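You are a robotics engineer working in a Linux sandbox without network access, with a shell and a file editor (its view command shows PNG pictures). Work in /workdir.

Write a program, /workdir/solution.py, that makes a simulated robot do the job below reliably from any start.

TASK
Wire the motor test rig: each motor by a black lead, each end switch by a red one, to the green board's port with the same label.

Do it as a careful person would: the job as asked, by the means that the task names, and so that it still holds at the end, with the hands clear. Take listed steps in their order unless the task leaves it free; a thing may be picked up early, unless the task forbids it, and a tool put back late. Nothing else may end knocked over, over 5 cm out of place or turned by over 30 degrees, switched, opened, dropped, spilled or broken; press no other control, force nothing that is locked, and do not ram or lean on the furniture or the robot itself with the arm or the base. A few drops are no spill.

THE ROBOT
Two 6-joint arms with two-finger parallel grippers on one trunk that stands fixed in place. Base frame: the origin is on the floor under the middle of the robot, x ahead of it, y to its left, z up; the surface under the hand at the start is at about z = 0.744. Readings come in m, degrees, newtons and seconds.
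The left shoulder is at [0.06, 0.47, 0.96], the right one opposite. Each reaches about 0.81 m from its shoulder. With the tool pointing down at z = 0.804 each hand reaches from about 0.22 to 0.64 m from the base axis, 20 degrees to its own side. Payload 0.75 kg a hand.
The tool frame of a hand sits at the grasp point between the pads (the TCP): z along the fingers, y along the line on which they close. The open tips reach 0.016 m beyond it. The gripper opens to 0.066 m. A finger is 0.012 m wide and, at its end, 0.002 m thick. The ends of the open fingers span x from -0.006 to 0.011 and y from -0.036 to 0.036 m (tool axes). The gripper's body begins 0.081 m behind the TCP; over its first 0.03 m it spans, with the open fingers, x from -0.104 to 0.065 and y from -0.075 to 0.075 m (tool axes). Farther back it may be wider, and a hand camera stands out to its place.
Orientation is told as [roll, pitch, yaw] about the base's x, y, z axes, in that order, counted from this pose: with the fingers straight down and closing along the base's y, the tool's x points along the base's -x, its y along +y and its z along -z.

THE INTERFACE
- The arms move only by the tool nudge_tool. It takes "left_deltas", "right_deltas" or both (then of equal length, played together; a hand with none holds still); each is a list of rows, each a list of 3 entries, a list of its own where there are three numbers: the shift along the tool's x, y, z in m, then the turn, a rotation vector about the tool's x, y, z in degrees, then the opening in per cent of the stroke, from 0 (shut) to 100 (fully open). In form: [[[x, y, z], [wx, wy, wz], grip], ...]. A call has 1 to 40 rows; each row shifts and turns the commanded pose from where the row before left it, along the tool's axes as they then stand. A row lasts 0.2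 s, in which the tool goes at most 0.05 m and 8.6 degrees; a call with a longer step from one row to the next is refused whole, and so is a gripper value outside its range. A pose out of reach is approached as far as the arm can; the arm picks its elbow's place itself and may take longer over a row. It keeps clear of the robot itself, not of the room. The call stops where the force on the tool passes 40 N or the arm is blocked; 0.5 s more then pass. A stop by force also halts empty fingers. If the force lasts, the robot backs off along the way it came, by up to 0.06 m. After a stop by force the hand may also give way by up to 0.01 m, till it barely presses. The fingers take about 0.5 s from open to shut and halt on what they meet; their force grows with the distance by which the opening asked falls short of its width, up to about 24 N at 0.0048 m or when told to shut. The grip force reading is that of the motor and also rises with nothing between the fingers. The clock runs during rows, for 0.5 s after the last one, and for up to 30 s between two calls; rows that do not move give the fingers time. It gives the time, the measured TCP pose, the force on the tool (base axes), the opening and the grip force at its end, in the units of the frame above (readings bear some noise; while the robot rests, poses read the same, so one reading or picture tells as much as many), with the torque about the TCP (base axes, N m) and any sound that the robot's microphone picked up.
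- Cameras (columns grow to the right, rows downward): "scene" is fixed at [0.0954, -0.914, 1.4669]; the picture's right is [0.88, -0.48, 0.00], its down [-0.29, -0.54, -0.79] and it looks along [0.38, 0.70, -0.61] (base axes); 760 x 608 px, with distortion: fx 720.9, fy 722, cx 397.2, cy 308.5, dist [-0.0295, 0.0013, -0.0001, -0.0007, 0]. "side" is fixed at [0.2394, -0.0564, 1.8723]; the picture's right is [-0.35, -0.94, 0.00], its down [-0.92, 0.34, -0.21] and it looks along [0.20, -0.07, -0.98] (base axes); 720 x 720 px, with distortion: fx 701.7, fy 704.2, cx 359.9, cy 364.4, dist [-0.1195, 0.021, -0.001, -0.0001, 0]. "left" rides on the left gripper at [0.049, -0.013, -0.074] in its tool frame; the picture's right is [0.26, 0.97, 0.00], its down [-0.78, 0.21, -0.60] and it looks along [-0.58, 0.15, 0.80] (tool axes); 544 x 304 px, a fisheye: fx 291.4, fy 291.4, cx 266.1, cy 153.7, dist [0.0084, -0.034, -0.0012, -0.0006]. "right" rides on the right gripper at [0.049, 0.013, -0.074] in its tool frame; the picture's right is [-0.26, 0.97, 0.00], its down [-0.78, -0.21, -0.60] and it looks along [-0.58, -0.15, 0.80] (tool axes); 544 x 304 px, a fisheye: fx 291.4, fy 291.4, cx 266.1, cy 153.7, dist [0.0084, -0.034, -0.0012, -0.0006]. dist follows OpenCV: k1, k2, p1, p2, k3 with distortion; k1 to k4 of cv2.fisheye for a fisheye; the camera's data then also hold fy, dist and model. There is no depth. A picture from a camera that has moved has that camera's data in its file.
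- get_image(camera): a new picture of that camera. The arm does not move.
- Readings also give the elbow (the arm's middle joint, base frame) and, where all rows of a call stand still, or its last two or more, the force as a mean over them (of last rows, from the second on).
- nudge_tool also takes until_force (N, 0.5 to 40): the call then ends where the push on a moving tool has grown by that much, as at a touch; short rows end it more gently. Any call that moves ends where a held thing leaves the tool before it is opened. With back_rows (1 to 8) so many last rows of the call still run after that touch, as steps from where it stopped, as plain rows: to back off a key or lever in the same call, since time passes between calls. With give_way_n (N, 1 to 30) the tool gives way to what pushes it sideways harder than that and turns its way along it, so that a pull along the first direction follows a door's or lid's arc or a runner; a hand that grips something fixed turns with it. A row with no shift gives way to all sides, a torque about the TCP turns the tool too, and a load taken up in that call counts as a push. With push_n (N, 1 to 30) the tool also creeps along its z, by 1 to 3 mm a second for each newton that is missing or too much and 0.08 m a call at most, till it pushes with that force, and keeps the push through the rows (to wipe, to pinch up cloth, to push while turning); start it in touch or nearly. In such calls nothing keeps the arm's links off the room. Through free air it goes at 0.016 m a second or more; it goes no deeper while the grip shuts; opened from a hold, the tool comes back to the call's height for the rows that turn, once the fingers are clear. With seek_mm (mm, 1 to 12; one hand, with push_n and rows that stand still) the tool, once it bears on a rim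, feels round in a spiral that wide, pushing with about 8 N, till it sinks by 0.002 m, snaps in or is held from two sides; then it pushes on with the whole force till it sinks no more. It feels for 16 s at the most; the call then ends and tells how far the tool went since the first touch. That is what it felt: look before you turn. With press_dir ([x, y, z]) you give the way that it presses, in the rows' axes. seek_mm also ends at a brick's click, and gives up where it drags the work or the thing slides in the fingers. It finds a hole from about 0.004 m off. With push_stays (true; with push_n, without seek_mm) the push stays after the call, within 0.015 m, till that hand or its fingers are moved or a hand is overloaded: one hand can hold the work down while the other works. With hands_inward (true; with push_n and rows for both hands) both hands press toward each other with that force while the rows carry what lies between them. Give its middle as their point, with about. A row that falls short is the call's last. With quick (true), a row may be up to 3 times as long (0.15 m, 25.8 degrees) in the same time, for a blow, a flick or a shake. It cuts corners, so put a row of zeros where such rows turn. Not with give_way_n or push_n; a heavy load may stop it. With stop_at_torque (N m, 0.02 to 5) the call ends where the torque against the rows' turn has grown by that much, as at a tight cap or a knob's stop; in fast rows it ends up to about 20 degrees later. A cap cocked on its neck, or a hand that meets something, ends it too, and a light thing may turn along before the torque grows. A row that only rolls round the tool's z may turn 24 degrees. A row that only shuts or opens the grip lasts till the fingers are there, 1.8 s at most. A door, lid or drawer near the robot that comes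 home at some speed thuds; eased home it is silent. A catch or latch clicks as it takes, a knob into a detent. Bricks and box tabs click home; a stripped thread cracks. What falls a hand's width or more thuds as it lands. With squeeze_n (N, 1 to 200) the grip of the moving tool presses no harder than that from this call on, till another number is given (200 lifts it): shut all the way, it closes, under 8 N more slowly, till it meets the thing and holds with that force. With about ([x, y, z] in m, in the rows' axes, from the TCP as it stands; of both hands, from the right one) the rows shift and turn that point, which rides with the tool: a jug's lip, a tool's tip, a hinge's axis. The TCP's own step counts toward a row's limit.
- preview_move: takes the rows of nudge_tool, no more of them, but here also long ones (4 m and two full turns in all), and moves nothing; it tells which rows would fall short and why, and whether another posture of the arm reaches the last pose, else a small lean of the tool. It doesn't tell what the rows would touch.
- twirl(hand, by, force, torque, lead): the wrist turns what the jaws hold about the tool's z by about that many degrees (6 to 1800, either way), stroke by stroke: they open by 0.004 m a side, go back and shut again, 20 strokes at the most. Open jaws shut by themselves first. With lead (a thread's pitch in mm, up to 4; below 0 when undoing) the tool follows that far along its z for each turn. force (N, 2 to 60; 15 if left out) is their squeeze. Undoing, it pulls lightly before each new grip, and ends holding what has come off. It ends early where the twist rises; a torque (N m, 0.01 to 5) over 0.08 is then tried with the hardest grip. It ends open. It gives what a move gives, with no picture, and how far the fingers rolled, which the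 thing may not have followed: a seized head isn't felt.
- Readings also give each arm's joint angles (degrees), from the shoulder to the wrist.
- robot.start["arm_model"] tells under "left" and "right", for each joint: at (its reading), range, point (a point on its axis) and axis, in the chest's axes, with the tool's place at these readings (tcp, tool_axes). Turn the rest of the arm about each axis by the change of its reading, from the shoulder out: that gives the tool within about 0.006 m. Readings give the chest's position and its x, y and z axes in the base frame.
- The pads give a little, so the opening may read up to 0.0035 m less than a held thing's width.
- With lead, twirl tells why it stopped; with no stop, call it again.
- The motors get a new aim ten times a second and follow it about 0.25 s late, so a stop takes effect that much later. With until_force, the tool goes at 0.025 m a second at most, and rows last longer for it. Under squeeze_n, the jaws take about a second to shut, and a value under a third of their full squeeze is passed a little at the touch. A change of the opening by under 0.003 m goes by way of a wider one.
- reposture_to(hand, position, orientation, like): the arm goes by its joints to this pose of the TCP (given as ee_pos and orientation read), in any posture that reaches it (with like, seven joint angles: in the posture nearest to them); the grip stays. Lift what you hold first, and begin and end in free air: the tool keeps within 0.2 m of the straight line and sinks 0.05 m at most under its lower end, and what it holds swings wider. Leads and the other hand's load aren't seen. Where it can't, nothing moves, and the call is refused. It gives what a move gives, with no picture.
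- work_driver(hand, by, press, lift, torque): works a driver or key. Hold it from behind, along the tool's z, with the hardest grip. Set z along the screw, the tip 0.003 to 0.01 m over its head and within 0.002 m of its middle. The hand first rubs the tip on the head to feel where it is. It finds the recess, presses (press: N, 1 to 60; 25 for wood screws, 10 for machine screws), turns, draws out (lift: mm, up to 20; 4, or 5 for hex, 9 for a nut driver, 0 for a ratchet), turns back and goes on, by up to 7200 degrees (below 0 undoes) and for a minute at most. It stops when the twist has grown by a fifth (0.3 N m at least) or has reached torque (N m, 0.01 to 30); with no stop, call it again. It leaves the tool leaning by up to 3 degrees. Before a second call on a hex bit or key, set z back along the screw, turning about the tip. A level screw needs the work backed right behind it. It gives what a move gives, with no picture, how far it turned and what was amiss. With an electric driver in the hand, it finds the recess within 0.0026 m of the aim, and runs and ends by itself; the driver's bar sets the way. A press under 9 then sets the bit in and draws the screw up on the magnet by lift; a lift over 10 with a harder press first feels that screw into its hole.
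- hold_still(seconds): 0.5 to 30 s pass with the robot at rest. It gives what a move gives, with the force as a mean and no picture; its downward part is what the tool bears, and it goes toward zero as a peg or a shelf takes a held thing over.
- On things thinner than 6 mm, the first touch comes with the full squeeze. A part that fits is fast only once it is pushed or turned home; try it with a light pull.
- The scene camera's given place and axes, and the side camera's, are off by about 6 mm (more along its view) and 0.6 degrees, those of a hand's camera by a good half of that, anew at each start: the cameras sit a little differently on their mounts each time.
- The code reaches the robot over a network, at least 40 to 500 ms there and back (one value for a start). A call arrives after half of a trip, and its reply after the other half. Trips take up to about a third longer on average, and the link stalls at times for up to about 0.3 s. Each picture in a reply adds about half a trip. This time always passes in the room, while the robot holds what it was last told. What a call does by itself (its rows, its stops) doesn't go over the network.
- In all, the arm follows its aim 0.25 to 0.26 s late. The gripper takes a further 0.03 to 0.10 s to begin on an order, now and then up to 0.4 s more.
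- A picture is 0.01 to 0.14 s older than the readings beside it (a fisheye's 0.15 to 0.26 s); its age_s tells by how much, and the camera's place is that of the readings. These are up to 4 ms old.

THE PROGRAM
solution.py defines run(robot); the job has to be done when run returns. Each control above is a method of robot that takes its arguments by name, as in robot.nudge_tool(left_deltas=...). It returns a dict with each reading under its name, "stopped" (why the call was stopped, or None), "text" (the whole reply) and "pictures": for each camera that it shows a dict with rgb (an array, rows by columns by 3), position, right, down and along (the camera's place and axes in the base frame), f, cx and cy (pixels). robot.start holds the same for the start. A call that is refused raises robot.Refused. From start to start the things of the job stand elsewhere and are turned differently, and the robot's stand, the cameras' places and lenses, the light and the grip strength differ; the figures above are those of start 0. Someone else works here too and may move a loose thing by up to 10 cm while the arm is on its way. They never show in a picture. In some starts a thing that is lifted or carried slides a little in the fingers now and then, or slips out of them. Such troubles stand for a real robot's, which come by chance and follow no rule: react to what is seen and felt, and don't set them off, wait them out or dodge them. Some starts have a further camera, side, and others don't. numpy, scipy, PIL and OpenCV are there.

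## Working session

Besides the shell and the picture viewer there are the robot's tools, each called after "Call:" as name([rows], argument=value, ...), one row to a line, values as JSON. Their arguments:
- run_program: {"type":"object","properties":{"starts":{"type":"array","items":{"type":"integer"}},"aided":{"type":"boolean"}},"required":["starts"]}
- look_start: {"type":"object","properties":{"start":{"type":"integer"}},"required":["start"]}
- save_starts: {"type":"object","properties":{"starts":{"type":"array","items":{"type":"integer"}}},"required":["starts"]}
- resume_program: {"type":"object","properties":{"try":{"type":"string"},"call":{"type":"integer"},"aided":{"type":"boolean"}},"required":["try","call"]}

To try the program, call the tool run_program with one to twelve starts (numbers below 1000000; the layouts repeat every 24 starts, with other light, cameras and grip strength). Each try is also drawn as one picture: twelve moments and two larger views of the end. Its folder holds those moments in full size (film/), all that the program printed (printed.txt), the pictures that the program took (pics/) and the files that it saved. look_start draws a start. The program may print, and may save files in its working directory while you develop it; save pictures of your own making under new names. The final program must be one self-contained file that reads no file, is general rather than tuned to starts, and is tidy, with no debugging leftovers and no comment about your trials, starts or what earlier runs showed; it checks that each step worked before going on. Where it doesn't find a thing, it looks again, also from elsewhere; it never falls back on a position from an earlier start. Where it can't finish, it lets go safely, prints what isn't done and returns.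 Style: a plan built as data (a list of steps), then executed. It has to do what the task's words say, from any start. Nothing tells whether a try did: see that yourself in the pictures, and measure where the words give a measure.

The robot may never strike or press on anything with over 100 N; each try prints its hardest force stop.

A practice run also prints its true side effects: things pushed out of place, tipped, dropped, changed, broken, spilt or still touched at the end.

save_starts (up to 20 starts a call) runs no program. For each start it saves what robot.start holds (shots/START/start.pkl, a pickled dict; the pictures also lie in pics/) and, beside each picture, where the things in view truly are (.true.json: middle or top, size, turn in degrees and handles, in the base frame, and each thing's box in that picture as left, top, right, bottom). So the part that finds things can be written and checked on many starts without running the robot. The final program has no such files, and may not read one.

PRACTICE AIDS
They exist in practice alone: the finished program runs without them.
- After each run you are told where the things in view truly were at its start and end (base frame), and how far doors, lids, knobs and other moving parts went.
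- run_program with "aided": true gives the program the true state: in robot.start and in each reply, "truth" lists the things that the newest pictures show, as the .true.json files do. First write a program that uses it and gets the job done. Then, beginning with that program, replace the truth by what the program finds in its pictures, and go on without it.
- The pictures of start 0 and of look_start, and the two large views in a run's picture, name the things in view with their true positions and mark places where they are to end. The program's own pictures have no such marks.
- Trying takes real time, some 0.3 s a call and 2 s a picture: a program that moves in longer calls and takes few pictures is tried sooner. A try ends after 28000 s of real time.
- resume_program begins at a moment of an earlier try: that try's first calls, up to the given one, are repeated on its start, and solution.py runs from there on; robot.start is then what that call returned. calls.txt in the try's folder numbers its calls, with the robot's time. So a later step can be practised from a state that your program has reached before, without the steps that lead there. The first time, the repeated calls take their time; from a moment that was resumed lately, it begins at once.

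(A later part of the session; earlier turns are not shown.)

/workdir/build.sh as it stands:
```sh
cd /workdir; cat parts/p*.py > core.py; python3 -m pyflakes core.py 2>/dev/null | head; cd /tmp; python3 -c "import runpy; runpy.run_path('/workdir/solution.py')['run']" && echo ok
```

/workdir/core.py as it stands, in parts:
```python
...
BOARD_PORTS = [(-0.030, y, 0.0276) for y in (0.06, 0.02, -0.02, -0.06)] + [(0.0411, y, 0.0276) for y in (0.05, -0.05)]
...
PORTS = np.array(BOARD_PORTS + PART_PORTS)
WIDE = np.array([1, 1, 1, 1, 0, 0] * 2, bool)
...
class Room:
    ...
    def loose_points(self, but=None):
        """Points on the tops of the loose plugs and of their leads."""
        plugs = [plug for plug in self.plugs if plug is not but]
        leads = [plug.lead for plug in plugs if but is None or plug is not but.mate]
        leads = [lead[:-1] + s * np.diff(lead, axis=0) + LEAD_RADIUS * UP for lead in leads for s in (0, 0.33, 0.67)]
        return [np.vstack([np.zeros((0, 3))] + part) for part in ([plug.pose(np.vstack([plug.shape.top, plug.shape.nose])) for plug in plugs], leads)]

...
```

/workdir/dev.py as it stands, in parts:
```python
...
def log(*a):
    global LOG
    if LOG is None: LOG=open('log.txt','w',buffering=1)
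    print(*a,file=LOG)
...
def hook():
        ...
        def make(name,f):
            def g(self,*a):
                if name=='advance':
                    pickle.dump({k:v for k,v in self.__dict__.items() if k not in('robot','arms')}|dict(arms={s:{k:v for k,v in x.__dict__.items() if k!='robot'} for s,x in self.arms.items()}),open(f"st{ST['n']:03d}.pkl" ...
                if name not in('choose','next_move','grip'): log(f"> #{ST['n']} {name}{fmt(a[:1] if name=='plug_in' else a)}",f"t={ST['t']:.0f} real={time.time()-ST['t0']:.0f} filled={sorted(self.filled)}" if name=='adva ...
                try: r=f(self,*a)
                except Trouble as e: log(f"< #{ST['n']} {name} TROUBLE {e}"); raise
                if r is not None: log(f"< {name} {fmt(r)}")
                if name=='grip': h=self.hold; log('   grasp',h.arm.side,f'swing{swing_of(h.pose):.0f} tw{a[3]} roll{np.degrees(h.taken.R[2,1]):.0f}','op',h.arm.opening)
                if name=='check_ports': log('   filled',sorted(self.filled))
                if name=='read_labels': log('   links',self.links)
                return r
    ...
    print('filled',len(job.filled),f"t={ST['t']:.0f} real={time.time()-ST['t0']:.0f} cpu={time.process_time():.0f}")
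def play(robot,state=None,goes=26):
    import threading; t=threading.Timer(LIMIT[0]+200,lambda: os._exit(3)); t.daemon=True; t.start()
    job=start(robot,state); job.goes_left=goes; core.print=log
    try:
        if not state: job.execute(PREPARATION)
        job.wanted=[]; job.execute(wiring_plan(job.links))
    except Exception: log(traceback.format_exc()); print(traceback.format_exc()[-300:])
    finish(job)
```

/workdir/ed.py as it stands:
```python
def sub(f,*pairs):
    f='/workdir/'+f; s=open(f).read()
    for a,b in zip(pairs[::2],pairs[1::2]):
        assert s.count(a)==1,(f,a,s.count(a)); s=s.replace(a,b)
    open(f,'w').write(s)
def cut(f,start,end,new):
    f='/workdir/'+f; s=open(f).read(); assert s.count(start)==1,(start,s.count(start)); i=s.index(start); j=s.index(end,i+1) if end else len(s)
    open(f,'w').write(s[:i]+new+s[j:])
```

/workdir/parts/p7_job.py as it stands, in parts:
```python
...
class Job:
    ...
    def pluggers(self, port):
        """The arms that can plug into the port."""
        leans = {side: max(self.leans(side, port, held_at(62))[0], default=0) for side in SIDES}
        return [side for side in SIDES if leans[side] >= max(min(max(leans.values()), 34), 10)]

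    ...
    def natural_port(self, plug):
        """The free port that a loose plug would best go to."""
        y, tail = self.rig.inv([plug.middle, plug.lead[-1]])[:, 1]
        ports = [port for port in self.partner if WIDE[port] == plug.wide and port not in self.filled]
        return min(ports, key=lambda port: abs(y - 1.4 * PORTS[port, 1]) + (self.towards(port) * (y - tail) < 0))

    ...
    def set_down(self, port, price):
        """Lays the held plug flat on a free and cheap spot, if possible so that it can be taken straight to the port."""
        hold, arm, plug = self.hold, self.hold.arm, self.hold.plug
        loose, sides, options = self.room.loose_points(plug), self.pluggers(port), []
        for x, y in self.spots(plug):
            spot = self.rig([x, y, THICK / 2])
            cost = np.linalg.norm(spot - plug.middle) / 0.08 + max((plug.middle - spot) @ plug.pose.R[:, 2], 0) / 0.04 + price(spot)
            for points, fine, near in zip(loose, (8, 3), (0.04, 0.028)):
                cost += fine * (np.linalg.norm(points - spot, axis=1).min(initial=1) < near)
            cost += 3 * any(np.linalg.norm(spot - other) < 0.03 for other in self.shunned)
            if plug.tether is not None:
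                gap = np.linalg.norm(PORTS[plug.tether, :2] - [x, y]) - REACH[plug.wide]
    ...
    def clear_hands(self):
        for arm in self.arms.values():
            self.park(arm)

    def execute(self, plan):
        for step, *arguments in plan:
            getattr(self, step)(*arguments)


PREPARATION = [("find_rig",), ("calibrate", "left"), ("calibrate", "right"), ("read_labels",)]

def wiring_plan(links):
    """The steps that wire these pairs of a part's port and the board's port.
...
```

```bash
cd /workdir; cat parts/p5_leads.py parts/p6_room.py; sed -n 270,290p parts/p7_job.py
```

```text
def find_wall(views, rig):
    """How far beyond the rig's middle the table ends at the wall."""
    grid = plane_grid(0.12, 0.5, -0.45, 0.45, 0, 0.002)[:, ::5]
    steps = []
    for view in views:
        u = view.project(rig(grid))
        colour = np.where(view.shows(u)[..., None], np.log(view.sample(u) + 10), np.nan)
        hue = colour - colour.mean(-1, keepdims=True)
        steps.append(hue[6:] - hue[:-6])
    steps = np.concatenate(steps, 1)
    seen = np.isfinite(steps[..., 0])
    size = np.array([np.linalg.norm(np.median(s[ok], 0)) if ok.sum() > 20 else 0 for s, ok in zip(steps, seen)])
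    size = np.convolve(size, np.ones(5) / 5, "same")
    return float(grid[size.argmax() + 3, 0, 0])


def cover_rig(view, rig, filled):
    """Marks where the picture shows the rig's parts and the plugs that are in their ports."""
    cover = np.zeros(view.blocked.shape, np.uint8)
    for x, y, z, a, b in list(SOLIDS[2:]) + [(*PORTS[i, :2], PORTS[i, 2] + BODY, 0.013, 0.019) for i in filled]:
        corners = [(x + i * a / 2, y + j * b / 2, h) for i in (-1, 1) for j in (-1, 1) for h in (PLANK_Z, z)]
        cv2.fillConvexPoly(cover, cv2.convexHull(np.round(view.project(rig(corners))).astype(np.int32)), 1)
    return cv2.dilate(cover, np.ones((3, 3))).astype(np.float32)


class Plug:
    """A loose plug, with its lead's line and the plug or the port at the other end where these are known."""
    def __init__(self, pose, shape, score=0.0):
        self.pose, self.shape, self.score, self.wide = pose, shape, score, shape.wide
        self.mate, self.tether, self.lead = None, None, np.zeros((0, 3))

    @property
    def middle(self):
        return self.pose([0, 0, -BODY / 2])

    @property
    def root(self):
        return self.pose([0, 0, -BODY])


def finely(line, step=0.001):
    """Points at even steps along a line."""
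    run = np.r_[0, np.cumsum(np.linalg.norm(np.diff(line, axis=0), axis=1))]
    return np.column_stack([np.interp(np.arange(0, run[-1], step), run, axis) for axis in line.T])


def gaps_between(line, other):
    """How far each point of a line is from another line, seen from above."""
    return np.linalg.norm(line[:, None, :2] - other[:, :2], axis=2).min(1)


def break_in(view, lead, point):
    """How much a lead's look changes near a point: little where it lies on top, much where it is crossed."""
    line = finely(lead, 0.0005) * [1, 1, 0] + point[2] * UP
    at = np.linalg.norm(line - point, axis=1).argmin()
    part = np.arange(max(at - 56, 3), min(at + 57, len(line) - 3))
    s = (part - at) / 56
    smooth = np.polynomial.polynomial.polyval(s, np.polynomial.polynomial.polyfit(s, line[part], 2)).T
    sideways, offsets = cross(unit(np.gradient(smooth, axis=0)), UP), np.arange(-40, 41) * 0.00025
    u = view.project(smooth[:, None] + offsets[:, None] * sideways[:, None])
    strip, shown = np.log(view.sample(u) + 10), view.shows(u[:, 40])
    if shown.mean() < 0.7:
        return np.nan
    band = np.clip((np.abs(np.arange(-11, 12)) - 7.0) / 1.5, -0.6, 1)
    likeness = cv2.filter2D(strip[..., 1], -1, (band - band.mean())[None])
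    bends = np.array(list(itertools.product(range(-12, 13), range(-12, 13, 2), range(-8, 9, 2))))
    courses = np.round(40 + bends @ [s ** 0, s, s * s]).astype(int)
    rows = np.arange(len(s))
    course = courses[(likeness[rows, courses].mean(1) - 0.002 * np.abs(bends).sum(1)).argmax()]
    colour = cv2.blur(cv2.blur(strip, (5, 1))[rows, course], (1, 3))[shown]
    change = (colour - np.median(colour[np.abs(s[shown]) > 0.4], 0))[np.abs(s[shown]) < 0.5]
    return float(np.max(np.abs(change[:, 0] - change[:, 1]) + np.maximum(-change.mean(1), 0), initial=0))


class Survey:
    """The loose plugs and their leads, as some pictures of the table show them."""
    STEP, LENGTH = 0.008, {True: 0.336, False: 0.306}

    def __init__(self, views, rig, wall, filled):
        self.views, self.rig, self.wall, self.plugs, self.close_views = views, rig, wall, [], []
        for view in views:
            view.cover = cover_rig(view, rig, filled)
            red, green = view.img[..., 0], view.img[..., 1]
            around = cv2.morphologyEx(green, cv2.MORPH_CLOSE, cv2.getStructuringElement(cv2.MORPH_ELLIPSE, (11, 11)))
            dark, ruddy = (around - green) / (around + 20), np.clip(((red - green) / (red + green + 10) - 0.1) / 0.08, 0, 1)
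            view.leads = {True: dark * (1 - ruddy), False: dark * ruddy}
        points, white = self.whiteness()
        tried = np.zeros((0, 3))
        for _ in range(2):
            soft = cv2.GaussianBlur(white, (0, 0), 2.0)
            peaks = (soft > 0.13) & (soft == cv2.dilate(soft, np.ones((7, 7))))
            spots = points[peaks][np.argsort(-soft[peaks] * np.where(rig.inv(points[peaks])[:, 0] < 0.02, 0.5, 1))]
            spots = [spot for spot in spots if np.linalg.norm(tried - spot, axis=1).min(initial=1) > 0.003][:24]
            tried = np.vstack([tried] + spots)
            for plug in sorted(filter(None, map(self.plug_at, spots)), key=lambda plug: -plug.score):
                if plug.score > 0.64 and all(np.linalg.norm(plug.middle - other.middle) > 0.0115 for other in self.plugs):
                    self.plugs.append(plug)
                    _, y, z = np.moveaxis(plug.pose.inv(points), -1, 0)
                    white[(np.abs(y) < plug.shape.width / 2 + 0.003) & (z > -BODY - 0.003) & (z < NOSE + 0.003)] = 0

    def whiteness(self):
        """A map of the table that shows where something solid is lighter than its ground."""
        grid = plane_grid(-0.14, self.wall - 0.005, -0.7, 0.7, 0.008, 0.002)
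        grid[..., 2] += np.minimum(floor_height(grid), PLANK_Z)
        points, white = self.rig(grid), np.zeros(grid.shape[:2], np.float32)
        for view in self.views:
            u = view.project(points)
            shown = view.shows(u) & (np.linalg.norm(points - view.pose.p, axis=-1) < 0.6)
            if shown.any():
                light = view.sample(u).min(-1)
                ground = cv2.medianBlur(np.where(shown, light, np.median(light[shown])).astype(np.uint8), 35)
                ratio = np.clip(light / (ground + 1.0) - 1, 0, 0.6) * shown * (view.sample(u, view.cover) < 0.5)
                white = np.maximum(white, cv2.morphologyEx(ratio.astype(np.float32), cv2.MORPH_OPEN, cv2.getStructuringElement(cv2.MORPH_ELLIPSE, (5, 5))))
        return points, white

    def lead_sign(self, points, wide):
        """From -1 where the pictures show no lead of that colour at the points to 1 where they do."""
        total, count = np.zeros(len(points)), np.zeros(len(points))
        for view in self.views:
            if view.shows(view.project(points[::max(len(points) // 60, 1)])).any():
                u, away = view.project(points), points - view.pose.p
                weight = view.shows(u) * (view.sample(u, view.cover) < 0.5) / np.einsum("ij,ij->i", away, away) ** 2
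                total += weight * np.clip(view.sample(u, view.leads[wide]) / 0.2 - 1, -1, 1)
                count += weight
        return total / (count + 1)

    def best_views(self, point):
        star = np.array([(1, 0, 0), (-1, 0, 0), (0, 1, 0), (0, -1, 0), (0, 0, 0)])
        shares = [view.shows(view.project(point + 0.014 * star)).mean() - np.linalg.norm(point - view.pose.p) for view in self.views]
        return [self.views[i] for i in np.argsort(shares)[::-1][:2] if shares[i] > max(shares) - 0.15]

    def plug_at(self, spot):
        """The plug that explains a white spot best, or None."""
        views = self.best_views(spot)
        light = views[0].sample(views[0].project(spot + plane_grid(-0.002, 0.0021, -0.002, 0.0021, 0, 0.001))).min(-1)
        if np.percentile(light, 10) < 0.65 * light.max():
            return None
        spot = np.r_[spot[:2], TABLE_Z + min(floor_height(self.rig.inv(spot)), BOARD_Z)]
        headings, guesses = np.radians(np.arange(0, 360, 10)), []
        tails = spot + 0.005 * UP - np.arange(0.015, 0.034, 0.002)[:, None] * np.array([lying(h)[:, 2] for h in headings])[:, None]
        shifts = plane_grid(-0.006, 0.0061, -0.006, 0.0061, 0, 0.0015).reshape(-1, 3)
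        for wide in (True, False):
            signs = self.lead_sign(tails.reshape(-1, 3), wide).reshape(len(headings), -1).mean(1)
            leads = [i for i in np.argsort(-signs) if signs[i] > -0.6 and signs[i] >= max(signs[i - 1], signs[(i + 1) % 36])]
            for i, off, on_edge in itertools.product(leads[:4], (-0.3, 0, 0.3), {False, wide}):
                shape, R = SHAPES[wide, on_edge], lying(headings[i] + off)
                pose = Pose(R, spot + R @ [shape.thick / 2, 0, 0.008])
                scores = np.mean([edge_scores(view, shape, pose, shifts) for view in views], 0)
                guesses.append((scores.max(), shape, pose.shifted(shifts[scores.argmax()])))
        plugs = []
        for _, shape, pose in sorted(guesses, key=lambda guess: -guess[0])[:4]:
            fit = Fit(views, shape, pose, spread([0.001, 0.002, 0.002], [10, 3, 3], pose.R), (3, 2, 2), pose([0, 0, -0.008]))
            stubs = [fit.pose([(-0.1 * s, bend * s, -BODY - s) for s in np.arange(0.004, 0.021, 0.002)]) for bend in np.arange(-0.3, 0.31, 0.1)]
            stub = self.lead_sign(np.vstack(stubs), shape.wide).reshape(len(stubs), -1).mean(1).max()
            top = np.median(views[0].sample(views[0].project(fit.pose(shape.top))), 0)
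            plugs.append(Plug(fit.pose, shape, fit.score + 0.08 * stub - 0.03 * shape.on_edge - 2 * max(0.78 - top.min() / top.max(), 0)))
        return max(plugs, key=lambda plug: plug.score, default=None)

    def trace(self, plug, port=None):
        """Follows a plug's lead over its length, towards a port if one is given; gives ways and their scores."""
        length = self.LENGTH[plug.wide] - (self.STEP if port is None else 0.045)
        count = int(round(length / self.STEP))
        step, to_rig = length / count, self.rig.inv
        ways, heads, scores = to_rig(plug.root)[None, None], -(to_rig.R @ plug.pose.R[:, 2])[None], np.zeros(1)
        bends = np.array([(a, b) for a in (-0.36, -0.2, -0.08, 0, 0.08, 0.2, 0.36) for b in (-0.25, 0, 0.25)])
        for left in step * np.arange(count)[::-1]:
            sides = unit(cross(heads, UP) + 1e-6)
            turned = unit(heads[:, None] + bends[:, :1] * sides[:, None] + bends[:, 1:] * cross(sides, heads)[:, None]).reshape(-1, 3)
            parent = np.repeat(np.arange(len(heads)), len(bends))
            last = ways[parent, -1]
            points = last + step * turned
            floor = np.minimum(floor_height(points), np.minimum(last[:, 2] + 0.002, BOARD_Z)) + LEAD_RADIUS
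            points[:, 2] = np.maximum(points[:, 2], floor)
            turned = unit(points - last)
            aloft = np.minimum((points[:, 2] - floor) / 0.015, 1) * (0.5 if port is None or left > 0.22 else 0.05)
            gained = scores[parent] - aloft - 5 * np.sum((turned - heads[parent]) ** 2, 1)
            short = np.zeros(len(points))
            if port is not None:
                short = np.maximum(np.linalg.norm(points - PORTS[port] - (BODY + 0.035) * UP, axis=1) - 0.9 * left - 0.015, 0) / 0.003
            order = np.argsort(short - gained)
            _, first = np.unique(np.round(points[order] / [0.0015, 0.0015, 0.003]) @ [1, 1e3, 1e6], return_index=True)
            keep = order[first]
            probes = self.rig(np.vstack([points[keep], (points[keep] + last[keep]) / 2]))
            gained[keep] += self.lead_sign(probes, plug.wide).reshape(2, -1).mean(0)
            keep = keep[np.argsort((short - gained)[keep])[:200]]
            ways, heads, scores = np.concatenate([ways[parent[keep]], points[keep, None]], 1), turned[keep], gained[keep]
        return self.rig(ways), heads @ self.rig.R.T, scores - short[keep]

    def pair(self, wide, tethers, bystanders):
        """Pairs the plugs of one kind by their leads, with each other and with the ports that hold a lead's one end.

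        Each such port comes with the way along the rig that its lead should take. A plug that lies
        where one of another lead lay before is believed to hang on a port only if its lead shows well."""
        plugs = [plug for plug in self.plugs if plug.wide == wide]
        links, alone, ways = np.full((len(plugs),) * 2, -99.0), np.zeros(len(plugs)), {}
        for i, plug in enumerate(plugs):
            lines, heads, scores = self.trace(plug)
            alone[i], plug.lead = max(scores.max() / 2 - 6, 0), lines[scores.argmax()]
            for j, other in enumerate(plugs):
                miss = other.pose.inv(lines[:, -1]) + [0, 0, BODY + self.STEP]
                closed = scores - np.linalg.norm(miss / [0.004, 0.002, 0.003], axis=1) - 10 * (1 - heads @ other.pose.R[:, 2])
                links[i, j], ways[i, j] = closed.max(), lines[closed.argmax()]
        both = 0.75 * np.maximum(links, links.T) + 0.25 * np.minimum(links, links.T)

        @functools.cache
        def match(rest):
            if not rest:
                return 0.0, []
            i, options = rest[0], []
            for j in rest:
                score, pairs = match(tuple(k for k in rest if k not in (i, j)))
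                options.append((score + alone[i], pairs) if i == j else (score + both[i, j], pairs + [(i, j)]))
            return max(options)

        hung = {(port, None): (-7, None) for port in tethers}
        for port, (i, plug) in itertools.product(tethers, enumerate(plugs)):
            if np.linalg.norm(plug.root - self.rig(PORTS[port])) < self.LENGTH[wide] + 0.02:
                lines, _, scores = self.trace(plug, port)
                doubt = 12 * any(np.linalg.norm(plug.middle - spot) < 0.008 for spot in bystanders)
                doubt += 2 * (tethers[port] * (self.rig.inv(plug.middle)[1] - PORTS[port, 1]) < 0)
                hung[port, i] = max(scores.max() / 2, alone[i]) + 0.05 * scores.max() - doubt, lines[scores.argmax()]
        choices = itertools.product(*([i for other, i in hung if other == port] for port in tethers))
        choices = [choice for choice in choices if all(i is None or choice.count(i) == 1 for i in choice)]
        rest = lambda choice: match(tuple(i for i in range(len(plugs)) if i not in choice))
        choice = max(choices, key=lambda choice: rest(choice)[0] + sum(hung[key][0] for key in zip(tethers, choice)))
        for port, i in zip(tethers, choice):
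            if i is not None:
                plugs[i].tether, plugs[i].lead = port, hung[port, i][1]
        for pair in rest(choice)[1]:
            for i, j in (pair, pair[::-1]):
                plugs[i].mate, plugs[i].lead = plugs[j], ways[i, j] if links[i, j] >= links[j, i] else ways[j, i][::-1]

    def hanging_on(self, port):
        return next((plug for plug in self.plugs if plug.tether == port), None)

    def leads(self):
        """One plug of each lead that is loose at both ends."""
        return [plug for i, plug in enumerate(self.plugs) if plug.mate not in self.plugs[:i] and plug.tether is None]

    def crossings(self, plug):
        """Where a plug's lead meets another loose one: the point and a plug of that one."""
        line = finely(plug.lead)
        for other in self.leads():
            if other not in (plug, plug.mate):
                gaps = gaps_between(line, finely(other.lead))
                for _ in range(3):
                    if gaps.min() < 0.002:
                        point = np.r_[line[gaps.argmin(), :2], TABLE_Z + 0.005]
                        gaps[np.linalg.norm((line - point)[:, :2], axis=1) < 0.06] = 1
                        yield point, other

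    def plugs_on(self, plug):
        """The plugs of other loose leads that lie on this plug's lead."""
        for other in self.plugs:
            if other not in (plug, plug.mate) and other.tether is None:
                _, y, z = other.pose.inv(finely(plug.lead)).T
                if np.any((np.abs(y) < other.shape.width / 2 - 0.002) & (z > -BODY) & (z < 0.003)):
                    yield other
# ---------------------------------------------------------------- room for the hands
HAND_BOXES = [(-0.104, -0.03, 0.033, -0.16, -0.081), (-0.035, 0.03, 0.075, -0.111, -0.081),
              (0.03, 0.065, 0.026, -0.111, -0.06), (-0.04, 0.04, 0.04, -0.24, -0.111)]
HAND_POINTS = np.array([(x, y, z) for x0, x1, half, z0, z1 in HAND_BOXES for z in np.linspace(z0, z1, 9 if x0 > 0 else 2)
                        for x in np.linspace(x0, x1, 5) for y in np.linspace(-half, half, int(half / 0.009) + 1)])
FINGER_POINTS = np.vstack([FINGER_PARTS[0][:4] * (1 - s) + FINGER_PARTS[0][4:] * s for s in (0, 0.05, 0.1, 0.17, 0.25, 0.35, 0.5, 0.7, 1)]
                          + FINGER_PARTS[1:])
PLATFORM_X, PLATFORM_Z = 0.175, 0.83


def finger_points(gap):
    one = FINGER_POINTS + [0, gap / 2, 0]
    return np.vstack([one, one * [1, -1, 1]])


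def spans(link, y, margin):
    """Whether the lead between these two ports passes that y of the rig."""
    ys = PORTS[list(link), 1]
    return (y > ys.min() - margin) & (y < ys.max() + margin)


def dome(link, grid):
    """The heights within which the lead between two ports stands, whichever way it leans."""
    a, b = PORTS[list(link)] + BODY * UP
    share = (grid - a)[..., :2] @ (b - a)[:2] / np.sum((b - a)[:2] ** 2)
    chord = a + share[..., None] * (b - a)
    inside = 0.08 ** 2 * (1 - ((share - 0.5) / 0.6) ** 2) - np.sum((grid - chord)[..., :2] ** 2, -1)
    return np.where(inside > 0, chord[..., 2] + np.sqrt(np.abs(inside)), 0)


class Grasp:
    """A way to take a plug. A straight one holds it fit for plugging in; any other serves to move it."""
    def __init__(self, lean, twist, roll, spare, straight, back_to_front=False):
        self.twist, self.spare, self.straight = twist, spare, straight
        self.R = lying(0).T @ about(0, roll) @ tool(twist + (0 if back_to_front else 180), lean)
        self.pinch = np.array([-0.0015, 0, -0.0158 if straight else -0.0105])
        self.cost = abs(roll) / 8 + (0.014 - spare) * 150 + (abs(lean + 29) / 8 + abs(twist) / 7 if straight else abs(lean) / 40 + abs(twist) / 20)

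    def pose(self, plug):
        return plug.pose @ Pose(self.R, self.pinch - self.R @ PINCH)

    def gap(self, plug):
        return SHAPES[plug.wide, False].width + self.spare + 0.02 * abs(math.sin(math.radians(self.twist)))


STRAIGHT_GRASPS = sorted((Grasp(lean, twist, roll, spare, True) for lean in (-35, -32, -29, -26, -23) for twist in (-10, 0, 10)
                          for roll in (-12, -6, 0, 6, 12) for spare in (0.014, 0.008)), key=lambda grasp: grasp.cost)
PLAIN_GRASPS = [Grasp(lean, twist, 0, 0.014, True) for lean, twist in ((-29, 0), (-26, 10), (-26, -10))]
MOVING_GRASPS = sorted((Grasp(lean, twist, roll, spare, False, back) for lean in (-33, -20, 0, 20, 36) for twist in (-48, -35, -20, 0, 20, 35, 48)
                        for roll in (-14, 0, 14) for spare in (0.014, 0.008) for back in (False, True)), key=lambda grasp: grasp.cost)


class Room:
    """What the hands must keep clear of: the wall, the rig with its wiring, and the loose leads."""
    CELL, CORNER = 0.002, np.array([-0.16, -0.44])

    def __init__(self, rig, wall, filled=(), arches=(), plugs=()):
        self.rig, self.wall, self.plugs = rig, wall, plugs
        grid = plane_grid(self.CORNER[0], -self.CORNER[0], self.CORNER[1], -self.CORNER[1], 0, self.CELL)
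        hard, soft = floor_height(grid).astype(np.float32), np.zeros(grid.shape[:2], np.float32)
        for port in filled:
            x, y = np.moveaxis(np.abs(grid[..., :2] - PORTS[port, :2]), -1, 0)
            hard[(x < 0.007) & (y < 0.01)] = PORTS[port, 2] + BODY + 0.006
            soft = np.maximum(soft, ((x < 0.11) & (y < 0.14) & (grid[..., 0] > -0.07)) * np.float32(PORTS[port, 2] + 0.07))
        self.wiring = np.max([np.zeros_like(soft)] + [dome(link, grid) for link in arches], 0).astype(np.float32)
        grow = lambda heights, cells: cv2.dilate(heights, cv2.getStructuringElement(cv2.MORPH_ELLIPSE, (2 * cells + 1,) * 2))
        self.near, self.far = grow(hard, 1), np.maximum(grow(hard, 4), THICK)
        self.aloft = np.maximum(grow(np.maximum(np.maximum(hard, self.wiring) + 0.01, soft), 9), 0.022)

    def clearance(self, points, heights):
        """The least height of the points above a map."""
        P = self.rig.inv(points)
        i, j = np.clip((P[:, :2] - self.CORNER) / self.CELL + 0.5, 0, np.array(heights.shape) - 1).astype(int).T
        return float(np.min(P[:, 2] - heights[i, j]))

    def off_wall(self, pose):
        return self.wall - self.rig.inv(pose(np.vstack([HAND_POINTS, finger_points(0.04)])))[:, 0].max()

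    def fits(self, pose):
        points = pose(HAND_POINTS)
        return (self.off_wall(pose) > 0.007 and self.clearance(points, self.far) > 0.004
                and not np.any((points[:, 0] < PLATFORM_X + 0.005) & (points[:, 2] < PLATFORM_Z + 0.005)))

    def loose_points(self, but=None):
        """Points on the tops of the loose plugs and of their leads."""
        plugs = [plug for plug in self.plugs if plug is not but]
        leads = [plug.lead for plug in plugs if but is None or plug is not but.mate]
        leads = [lead[:-1] + s * np.diff(lead, axis=0) + LEAD_RADIUS * UP for lead in leads for s in (0, 0.33, 0.67)]
        return [np.vstack([np.zeros((0, 3))] + part) for part in ([plug.pose(np.vstack([plug.shape.top, plug.shape.nose])) for plug in plugs], leads)]

    @staticmethod
    def crowding(pose, gap, loose):
        """The cost of what lies under or between the fingers."""
        cost = 0.0
        for points, price in zip(loose, (7, 4)):
            x, y, z = pose.inv(points).T
            depth = PINCH[2] - z
            outside = np.max([-depth, -0.0006 - 0.36 * depth - x, x - 0.0089 - 0.2 * depth, np.abs(y) - gap / 2 - 0.0033 - 0.43 * depth], 0)
            cost += price * np.clip(1 - outside.min(initial=1) / 0.005, 0, 1.5)
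        return cost

    def grasp_pose(self, side, plug, grasp):
        """The hand's pose for that grasp, or None where it has no room or is out of reach."""
        pose = grasp.pose(plug)
        if not within_reach(side, pose):
            return None
        lift = max(0.0005 - self.clearance(pose(finger_points(grasp.gap(plug))), self.near), 0)
        pose = pose.shifted(lift * UP)
        return pose if lift < (0.0035 if grasp.straight else 0.0055) and self.fits(pose) else None

    def best_grasp(self, sides, plug, grasps, yaw=None):
        """The cheapest of the grasps, with the hand's yaw near the given one: its cost, the side and the grasp."""
        best, loose = (np.inf, None, None), self.loose_points(plug)
        sides = [side for side in sides if np.linalg.norm(plug.middle - SHOULDERS[side]) < 0.8]
        for grasp in grasps:
            for side in sides if grasp.cost < best[0] else ():
                pose = self.grasp_pose(side, plug, grasp)
                if pose and (yaw is None or abs(yaw_of(side, pose) - yaw) < 180):
                    cost = grasp.cost + self.crowding(pose, grasp.gap(plug), loose) + 200 * max(0.015 - self.off_wall(pose), 0)
                    cost += 400 * (pose.p[2] - grasp.pose(plug).p[2]) + 30 * max(stretch(side, pose) - 0.57, 0)
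                    cost += 60 * max(-self.clearance(pose(HAND_POINTS), self.wiring), 0)
                    best = min(best, (cost, side, grasp), key=lambda option: option[0])
        return best

    def viewpoints(self, arm, point, distance):
        """Poses from which the arm's camera sees a point between its open fingers, each with its cost."""
        ray, roll = unit(np.array([-0.012, 0, 0.02]) - arm.mount.p), joints_of(arm.side, arm.read)[5]
        for yaw, lean in itertools.product(range(-180, 180, 30), (-30, -20, -10, 0, 10, 20)):
            R = tool(yaw, lean)
            pose = Pose(R, point - R @ (arm.mount.p + distance * ray))
            back = 1.2 * max(-self.clearance(pose(finger_points(STROKE)), self.aloft), 0)
            pose = pose.shifted(-back * R @ ray)
            if within_reach(arm.side, pose) and self.fits(pose) and self.off_wall(pose) > 0.02:
                yield angle(R @ ray, -UP) / 10 + abs(joints_of(arm.side, pose)[5] - roll) / 90 + back / 0.02, pose

    def way(self, arm, goal, load):
        """Poses that lead straight up, over all that stands between, and straight down to the goal."""
        start = arm.goal
        roll = abs(joints_of(arm.side, start)[5] - joints_of(arm.side, goal)[5])
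        count = int(max(np.linalg.norm(goal.p - start.p) / 0.025, roll / 7.5, angle(start.R[:, 2], goal.R[:, 2]) / 7.5)) + 1
        poses = [start] + arm.between(start, goal, count)
        points = np.vstack([HAND_POINTS, finger_points(arm.opening), load])
        for i, pose in enumerate(poses):
            margin = min(0.025, self.off_wall(start) + 0.01 * i, self.off_wall(goal) + 0.01 * (count - i))
            poses[i] = pose.shifted(self.rig.R[:, 0] * min(self.off_wall(pose) - margin, 0))
        heights = [pose.p[2] + max(-self.clearance(pose(points), self.aloft), 0) for pose in poses]
        for i, pose in enumerate(poses):
            pose = pose.shifted((max(h - 0.012 * max(abs(i - j) - 1, 0) for j, h in enumerate(heights)) - pose.p[2]) * UP)
            for _ in range(12):
                q = joints_of(arm.side, pose)
                inward = unit((SHOULDERS[arm.side] - pose.p + HAND * pose.R[:, 2]) * [1, 1, 0])
                pose = pose.shifted(max(stretch(arm.side, pose) - 0.598, 0) * inward + 0.008 * UP * (q[4] < 12 or abs(q[3]) > 75))
            poses[i] = pose
        return poses + [goal]
        return best[1:]

    def uncrossing(self, top, plug):
        """The end of the upper lead to move off the plug's lead, and the price of each spot for it."""
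        under = finely(np.vstack([plug.middle, plug.lead] + ([plug.mate.middle] if plug.mate else [])), 0.004)

        def price(end, spot):
            gap = gaps_between(finely(np.vstack([spot, end.lead[-len(end.lead) // 4:]]), 0.004), under).min()
            slack = Survey.LENGTH[end.wide] - np.linalg.norm(spot - end.lead[-1])
            return 40 * (gap < 0.004) + 12 * max(1 - gap / 0.035, 0) + max(slack, 0) / 0.01

        def cost(end):
            spots = (self.rig([x, y, 0]) for x, y in self.spots(end))
            return self.way_to_take(end, None)[0] + 3 * self.failures(end) + min(price(end, spot) + np.linalg.norm(spot - end.middle) / 0.08 for spot in spots)

        end = min(filter(None, (top, top.mate)), key=cost)
        return end, functools.partial(price, end)

    def next_move(self, survey, port):
        """The plug to take next and the port it is meant for; with a price of spots where it is only to be laid elsewhere."""
        plug, top = self.choose(survey, port)
```

```bash
cd /workdir; nproc; free -g | head -2; cat >> parts/p7_job.py <<'EOF'


def run(robot):
    job = Job(robot)
    try:
        job.execute(PREPARATION)
        job.execute(wiring_plan(job.links))
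    except (Trouble, robot.Refused) as trouble:
        print("Stopping:", trouble)
        job.give_up()
    missing = [port for port in range(len(PORTS)) if port not in job.filled]
    print("Not done: no plug is in " + ", ".join(map(port_name, missing)) if missing else "All six leads are wired.")
EOF
python3 - <<'EOF'
import sys; sys.path.insert(0,'/workdir')
from ed import *
sub('parts/p7_job.py','''    def execute(self, plan):''','''    def give_up(self):
        """Lays down what is held and takes the hands out of the way, as far as that still works."""
        with contextlib.suppress(Trouble, self.robot.Refused):
            if self.hold:
                self.set_down(None, lambda spot: 0)
        with contextlib.suppress(Trouble, self.robot.Refused):
            if self.room:
                self.clear_hands()

    def execute(self, plan):''',
'''PREPARATION = [''','''def port_name(port):
    x, y, _ = PORTS[port]
    kind = "board's" if port < len(BOARD_PORTS) else "motor's" if WIDE[port] else "switch's"
    return "the %s port %.0f mm %s of the rig's middle" % (kind, 1000 * abs(y), "left" if y > 0 else "right")


PREPARATION = [''',
'''self.room.loose_points(plug), self.pluggers(port), []''','''self.room.loose_points(plug), self.pluggers(port), []''')
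sub('parts/p7_job.py','''                self.set_down(None, lambda spot: 0)''','''                self.set_down(self.natural_port(self.hold.plug), lambda spot: 0)''')
sub('dev.py','''                except Trouble as e: log(f"< #{ST['n']} {name} TROUBLE {e}"); raise''','''                except Trouble as e:
                    log(f"< #{ST['n']} {name} TROUBLE {e}"); ST['troubles']=ST.get('troubles',0)+(name=='advance')
                    if ST['troubles']>=ST.get('most',99): raise RuntimeError('too many troubles')
                    raise''','''def play(robot,state=None,goes=26):
''','''def play(robot,state=None,goes=26,most=99):
    ST['most']=most
''')
EOF
cat > solution.py <<'EOF'
import sys; sys.path.insert(0,"/workdir")
import dev
def run(robot): dev.play(robot,most=4)
EOF
sh build.sh
```

```text
2
               total        used        free      shared  buff/cache   available
Mem:               3           0           3           0           0           3
ok
```

Call:
run_program(starts=[0,1,4,7,17,22])

```text
start 0: the program ran to its end; ended at 1752 s after 782 calls; force stops 1, the hardest at 44 N; side effects: none; picture: runs/024_start0/film.png
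truly, at the start (base frame, m): motor lead middle [0.453, 0.029, 0.744]; motor plug middle [0.409, 0.202, 0.746], turned 13.0 degrees; motor plug middle [0.492, -0.145, 0.745], turned 10.0 degrees; motor lead middle [0.462, -0.369, 0.743]; motor plug middle [0.451, -0.191, 0.745], turned 3.0 degrees; motor plug middle [0.473, -0.547, 0.745], turned 3.0 degrees; motor lead middle [0.59, -0.06, 0.743]; motor plug middle [0.584, 0.118, 0.745], turned 2.0 degrees; motor plug middle [0.597, -0.239, 0.745], turned 2.0 degrees; motor lead middle [0.541, -0.415, 0.744]; motor plug middle [0.535, -0.236, 0.746], turned 2.0 degrees; motor plug middle [0.542, -0.593, 0.745], turned 1.0 degrees; switch lead middle [0.441, 0.094, 0.743]; switch plug middle [0.45, 0.256, 0.745], turned -1.0 degrees; switch plug middle [0.441, -0.068, 0.745], turned 3.0 degrees; switch lead middle [0.548, -0.298, 0.743]
truly, at the end (base frame, m): motor lead middle [0.409, -0.04, 0.815]; motor plug middle [0.306, 0.035, 0.809], turned 91.0 degrees; motor plug middle [0.517, -0.156, 0.747], turned 36.0 degrees; motor lead middle [0.462, -0.369, 0.743]; motor plug middle [0.451, -0.191, 0.745], turned 3.0 degrees; motor plug middle [0.473, -0.547, 0.745], turned 3.0 degrees; motor lead middle [0.59, -0.067, 0.743]; motor plug middle [0.584, 0.111, 0.745], turned -1.0 degrees; motor plug middle [0.601, -0.246, 0.745], turned 3.0 degrees; motor lead middle [0.537, -0.562, 0.743]; motor plug middle [0.552, -0.386, 0.745], turned -13.0 degrees; motor plug middle [0.55, -0.74, 0.745], turned 9.0 degrees; switch lead middle [0.363, -0.231, 0.834]; switch plug middle [0.367, -0.13, 0.776], turned 90.0 degrees; switch plug middle [0.301, -0.322, 0.773], turned -91.0 degrees; switch lead middle [0.363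, -0.133, 0.829]
^^^^^^^^^^^^^^^^^^^^^^^^^^^^^^^^^^^^^^^^^^^^^^^^^^^^^^^^^^^^^^
  File "/workdir/dev.py", line 106, in g
    if ST['troubles']>=ST.get('most',99): raise RuntimeError('too many troubles')
                                          ^^^^^^^^^^^^^^^^^^^^^^^^^^^^^^^^^^^^^^^
RuntimeError: too many troubles

filled 5 t=1751 real=2706 cpu=236

start 1: the program ran to its end; ended at 1970 s after 888 calls; force stops 0; side effects: none; picture: runs/024_start1/film.png
truly, at the start (base frame, m): motor lead middle [0.512, -0.136, 0.744]; motor plug middle [0.538, 0.04, 0.745], turned -3.0 degrees; motor plug middle [0.469, -0.309, 0.745], turned -18.0 degrees; motor lead middle [0.561, -0.432, 0.743]; motor plug middle [0.596, -0.261, 0.745], turned -23.0 degrees; motor plug middle [0.564, -0.61, 0.745], turned 6.0 degrees; motor lead middle [0.595, -0.001, 0.743]; motor plug middle [0.66, 0.166, 0.745], turned -22.0 degrees; motor plug middle [0.534, -0.169, 0.745], turned -19.0 degrees; motor lead middle [0.615, -0.495, 0.743]; motor plug middle [0.637, -0.317, 0.745], turned -7.0 degrees; motor plug middle [0.594, -0.672, 0.745], turned -7.0 degrees; switch lead middle [0.532, -0.096, 0.743]; switch plug middle [0.58, 0.057, 0.745], turned -10.0 degrees; switch plug middle [0.47, -0.247, 0.745], turned -18.0 degrees; switch lead middle [0.586, -0.339, 0.743]
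truly, at the end (base frame, m): motor lead middle [0.458, -0.105, 0.804]; motor plug middle [0.358, -0.015, 0.81], turned 90.0 degrees; motor plug middle [0.517, -0.245, 0.753], turned 1.0 degrees; motor lead middle [0.56, -0.428, 0.743]; motor plug middle [0.574, -0.251, 0.745], turned -8.0 degrees; motor plug middle [0.563, -0.607, 0.745], turned 6.0 degrees; motor lead middle [0.563, -0.037, 0.743]; motor plug middle [0.632, 0.121, 0.745], turned -39.0 degrees; motor plug middle [0.584, -0.198, 0.745], turned 33.0 degrees; motor lead middle [0.615, -0.495, 0.743]; motor plug middle [0.637, -0.317, 0.745], turned -7.0 degrees; motor plug middle [0.594, -0.672, 0.745], turned -7.0 degrees; switch lead middle [0.406, -0.279, 0.836]; switch plug middle [0.416, -0.18, 0.774], turned 91.0 degrees; switch plug middle [0.35, -0.372, 0.772], turned -90.0 degrees; switch lead middle [0.413, -0.183, 0.827]
^^^^^^^^^^^^^^^^^^^^^^^^^^^^^^^^^^^^^^^^^^^^^^^^^^^^^^^^^^^^^^
  File "/workdir/dev.py", line 106, in g
    if ST['troubles']>=ST.get('most',99): raise RuntimeError('too many troubles')
                                          ^^^^^^^^^^^^^^^^^^^^^^^^^^^^^^^^^^^^^^^
RuntimeError: too many troubles

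filled 5 t=1969 real=3131 cpu=277

start 4: the program ran to its end; ended at 2483 s after 984 calls; force stops 0; side effects: none; picture: runs/024_start4/film.png
truly, at the start (base frame, m): motor lead middle [0.455, 0.307, 0.744]; motor plug middle [0.493, 0.481, 0.745], turned -12.0 degrees; motor plug middle [0.418, 0.132, 0.745], turned -12.0 degrees; motor lead middle [0.459, -0.189, 0.743]; motor plug middle [0.436, -0.012, 0.745], turned 7.0 degrees; motor plug middle [0.481, -0.366, 0.745], turned 7.0 degrees; motor lead middle [0.509, 0.205, 0.743]; motor plug middle [0.498, 0.384, 0.745], turned 1.0 degrees; motor plug middle [0.532, 0.029, 0.745], turned 9.0 degrees; motor lead middle [0.577, -0.222, 0.743]; motor plug middle [0.55, -0.045, 0.745], turned 9.0 degrees; motor plug middle [0.604, -0.398, 0.745], turned 9.0 degrees; switch lead middle [0.46, 0.284, 0.743]; switch plug middle [0.437, 0.445, 0.745], turned 8.0 degrees; switch plug middle [0.479, 0.121, 0.745], turned 8.0 degrees; switch lead middle [0.442, -0.245, 0.743]
truly, at the end (base frame, m): motor lead middle [0.508, 0.328, 0.748]; motor plug middle [0.483, 0.504, 0.746], turned 5.0 degrees; motor plug middle [0.553, 0.156, 0.745], turned 21.0 degrees; motor lead middle [0.459, -0.188, 0.743]; motor plug middle [0.436, -0.012, 0.745], turned 7.0 degrees; motor plug middle [0.482, -0.365, 0.745], turned 6.0 degrees; motor lead middle [0.509, 0.205, 0.743]; motor plug middle [0.498, 0.384, 0.745], turned 1.0 degrees; motor plug middle [0.532, 0.029, 0.745], turned 9.0 degrees; motor lead middle [0.475, -0.13, 0.749]; motor plug middle [0.413, 0.036, 0.749], turned -74.0 degrees; motor plug middle [0.514, -0.303, 0.748], turned -107.0 degrees; switch lead middle [0.418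, 0.038, 0.803]; switch plug middle [0.367, 0.07, 0.775], turned 90.0 degrees; switch plug middle [0.366, -0.03, 0.774], turned -90.0 degrees; switch lead middle [0.398, -0.053, 0.779]
^^^^^^^^^^^^^^^^^^^^^^^^^^^^^^^^^^^^^^^^^^^^^^^^^^^^^^^^^^^^^^
  File "/workdir/dev.py", line 106, in g
    if ST['troubles']>=ST.get('most',99): raise RuntimeError('too many troubles')
                                          ^^^^^^^^^^^^^^^^^^^^^^^^^^^^^^^^^^^^^^^
RuntimeError: too many troubles

filled 3 t=2480 real=3741 cpu=370

start 7: the program ran to its end; ended at 1795 s after 802 calls; force stops 1, the hardest at 48 N; side effects: none; picture: runs/024_start7/film.png
truly, at the start (base frame, m): motor lead middle [0.49, 0.191, 0.743]; motor plug middle [0.499, 0.369, 0.745], turned -3.0 degrees; motor plug middle [0.48, 0.013, 0.745], turned -3.0 degrees; motor lead middle [0.494, -0.306, 0.743]; motor plug middle [0.515, -0.128, 0.745], turned -7.0 degrees; motor plug middle [0.472, -0.483, 0.745], turned -7.0 degrees; motor lead middle [0.567, 0.015, 0.743]; motor plug middle [0.546, 0.193, 0.745], turned 7.0 degrees; motor plug middle [0.59, -0.162, 0.745], turned 6.0 degrees; motor lead middle [0.562, -0.179, 0.744]; motor plug middle [0.594, -0.004, 0.746], turned -13.0 degrees; motor plug middle [0.537, -0.356, 0.745], turned -8.0 degrees; switch lead middle [0.452, 0.174, 0.743]; switch plug middle [0.455, 0.338, 0.745], turned -1.0 degrees; switch plug middle [0.449, 0.011, 0.745], turned -1.0 degrees; switch lead middle [0.42, -0.172, 0.743]
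truly, at the end (base frame, m): motor lead middle [0.49, 0.191, 0.743]; motor plug middle [0.499, 0.369, 0.745], turned -3.0 degrees; motor plug middle [0.48, 0.013, 0.745], turned -3.0 degrees; motor lead middle [0.501, -0.304, 0.743]; motor plug middle [0.552, -0.134, 0.745], turned -22.0 degrees; motor plug middle [0.472, -0.48, 0.745], turned -6.0 degrees; motor lead middle [0.567, 0.015, 0.743]; motor plug middle [0.546, 0.193, 0.745], turned 7.0 degrees; motor plug middle [0.59, -0.162, 0.745], turned 6.0 degrees; motor lead middle [0.563, -0.179, 0.744]; motor plug middle [0.594, -0.004, 0.746], turned -13.0 degrees; motor plug middle [0.537, -0.356, 0.745], turned -8.0 degrees; switch lead middle [0.434, -0.028, 0.765]; switch plug middle [0.489, 0.118, 0.746], turned -20.0 degrees; switch plug middle [0.366, -0.13, 0.774], turned -89.0 degrees; switch lead middle [0.354, -0.138, 0.834]
^^^^^^^^^^^^^^^^^^^^^^^^^^^^^^^^^^^^^^^^^^^^^^^^^^^^^^^^^^^^^^
  File "/workdir/dev.py", line 106, in g
    if ST['troubles']>=ST.get('most',99): raise RuntimeError('too many troubles')
                                          ^^^^^^^^^^^^^^^^^^^^^^^^^^^^^^^^^^^^^^^
RuntimeError: too many troubles

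filled 3 t=1794 real=2719 cpu=285

start 17: the program ran to its end; ended at 1992 s after 935 calls; force stops 0; side effects: none; picture: runs/024_start17/film.png
truly, at the start (base frame, m): motor lead middle [0.612, -0.127, 0.743]; motor plug middle [0.611, 0.052, 0.745], turned 1.0 degrees; motor plug middle [0.614, -0.305, 0.745], turned 1.0 degrees; motor lead middle [0.547, -0.378, 0.744]; motor plug middle [0.505, -0.205, 0.745], turned 13.0 degrees; motor plug middle [0.583, -0.552, 0.745], turned 10.0 degrees; motor lead middle [0.494, 0.019, 0.744]; motor plug middle [0.555, 0.187, 0.745], turned -20.0 degrees; motor plug middle [0.431, -0.148, 0.745], turned -20.0 degrees; motor lead middle [0.508, -0.522, 0.747]; motor plug middle [0.397, -0.388, 0.754], turned 54.0 degrees; motor plug middle [0.561, -0.686, 0.745], turned 5.0 degrees; switch lead middle [0.464, -0.057, 0.743]; switch plug middle [0.484, 0.105, 0.745], turned -7.0 degrees; switch plug middle [0.443, -0.219, 0.745], turned -7.0 degrees; switch lead middle [0.538, -0.335, 0.743]
truly, at the end (base frame, m): motor lead middle [0.324, -0.058, 0.862]; motor plug middle [0.306, 0.055, 0.809], turned 92.0 degrees; motor plug middle [0.297, -0.169, 0.775], turned -91.0 degrees; motor lead middle [0.363, -0.278, 0.812]; motor plug middle [0.412, -0.292, 0.767], turned 122.0 degrees; motor plug middle [0.409, -0.217, 0.757], turned -68.0 degrees; motor lead middle [0.332, -0.131, 0.853]; motor plug middle [0.307, -0.015, 0.809], turned 90.0 degrees; motor plug middle [0.296, -0.25, 0.775], turned -89.0 degrees; motor lead middle [0.336, -0.323, 0.851]; motor plug middle [0.296, -0.21, 0.775], turned 90.0 degrees; motor plug middle [0.307, -0.445, 0.81], turned -90.0 degrees;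 switch lead middle [0.357, -0.167, 0.833]; switch plug middle [0.301, -0.088, 0.774], turned 90.0 degrees; switch plug middle [0.366, -0.28, 0.774], turned -89.0 degrees; switch lead middle [0.335, -0.287, 0.836]
^^^^^^^^^^^^^^^^^^^^^^^^^^^^^^^^^^^^^^^^^^^^^^^^^^^^^^^^^^^^^^
  File "/workdir/dev.py", line 106, in g
    if ST['troubles']>=ST.get('most',99): raise RuntimeError('too many troubles')
                                          ^^^^^^^^^^^^^^^^^^^^^^^^^^^^^^^^^^^^^^^
RuntimeError: too many troubles

filled 10 t=1984 real=2961 cpu=358

start 22: the program ran to its end; ended at 2607 s after 1127 calls; force stops 0; side effects: none; picture: runs/024_start22/film.png
truly, at the start (base frame, m): motor lead middle [0.649, 0.003, 0.743]; motor plug middle [0.676, 0.179, 0.745], turned -14.0 degrees; motor plug middle [0.642, -0.175, 0.745], turned 0.0 degrees; motor lead middle [0.552, -0.362, 0.743]; motor plug middle [0.567, -0.184, 0.745], turned -5.0 degrees; motor plug middle [0.537, -0.54, 0.745], turned -5.0 degrees; motor lead middle [0.62, 0.123, 0.743]; motor plug middle [0.665, 0.296, 0.745], turned -14.0 degrees; motor plug middle [0.575, -0.05, 0.745], turned -15.0 degrees; motor lead middle [0.48, -0.336, 0.744]; motor plug middle [0.508, -0.16, 0.745], turned -10.0 degrees; motor plug middle [0.452, -0.513, 0.745], turned -7.0 degrees; switch lead middle [0.501, 0.097, 0.743]; switch plug middle [0.498, 0.26, 0.745], turned 1.0 degrees; switch plug middle [0.504, -0.067, 0.745], turned 1.0 degrees; switch lead middle [0.481, -0.399, 0.743]
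truly, at the end (base frame, m): motor lead middle [0.649, 0.003, 0.743]; motor plug middle [0.676, 0.179, 0.745], turned -14.0 degrees; motor plug middle [0.642, -0.175, 0.745], turned 0.0 degrees; motor lead middle [0.567, -0.242, 0.747]; motor plug middle [0.606, -0.335, 0.75], turned -129.0 degrees; motor plug middle [0.463, -0.285, 0.75], turned -33.0 degrees; motor lead middle [0.62, 0.123, 0.743]; motor plug middle [0.665, 0.296, 0.745], turned -14.0 degrees; motor plug middle [0.575, -0.05, 0.745], turned -15.0 degrees; motor lead middle [0.495, -0.256, 0.744]; motor plug middle [0.568, -0.096, 0.746], turned -31.0 degrees; motor plug middle [0.464, -0.43, 0.745], turned 1.0 degrees; switch lead middle [0.468, -0.109, 0.804]; switch plug middle [0.417, -0.08, 0.776], turned 91.0 degrees; switch plug middle [0.417, -0.18, 0.775], turned -90.0 degrees; switch lead middle [0.519, -0.125, 0.767]
          ~~~~~~~~~~~^^^^^^^^^^^^^^^^^^^^^^^^
  File "/workdir/core.py", line 1624, in execute
    getattr(self, step)(*arguments)
    ~~~~~~~~~~~~~~~~~~~^^^^^^^^^^^^
  File "/workdir/core.py", line 1593, in fill
    raise Trouble("too many goes have failed")
core.Trouble: too many goes have failed

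filled 2 t=2606 real=3858 cpu=464
```

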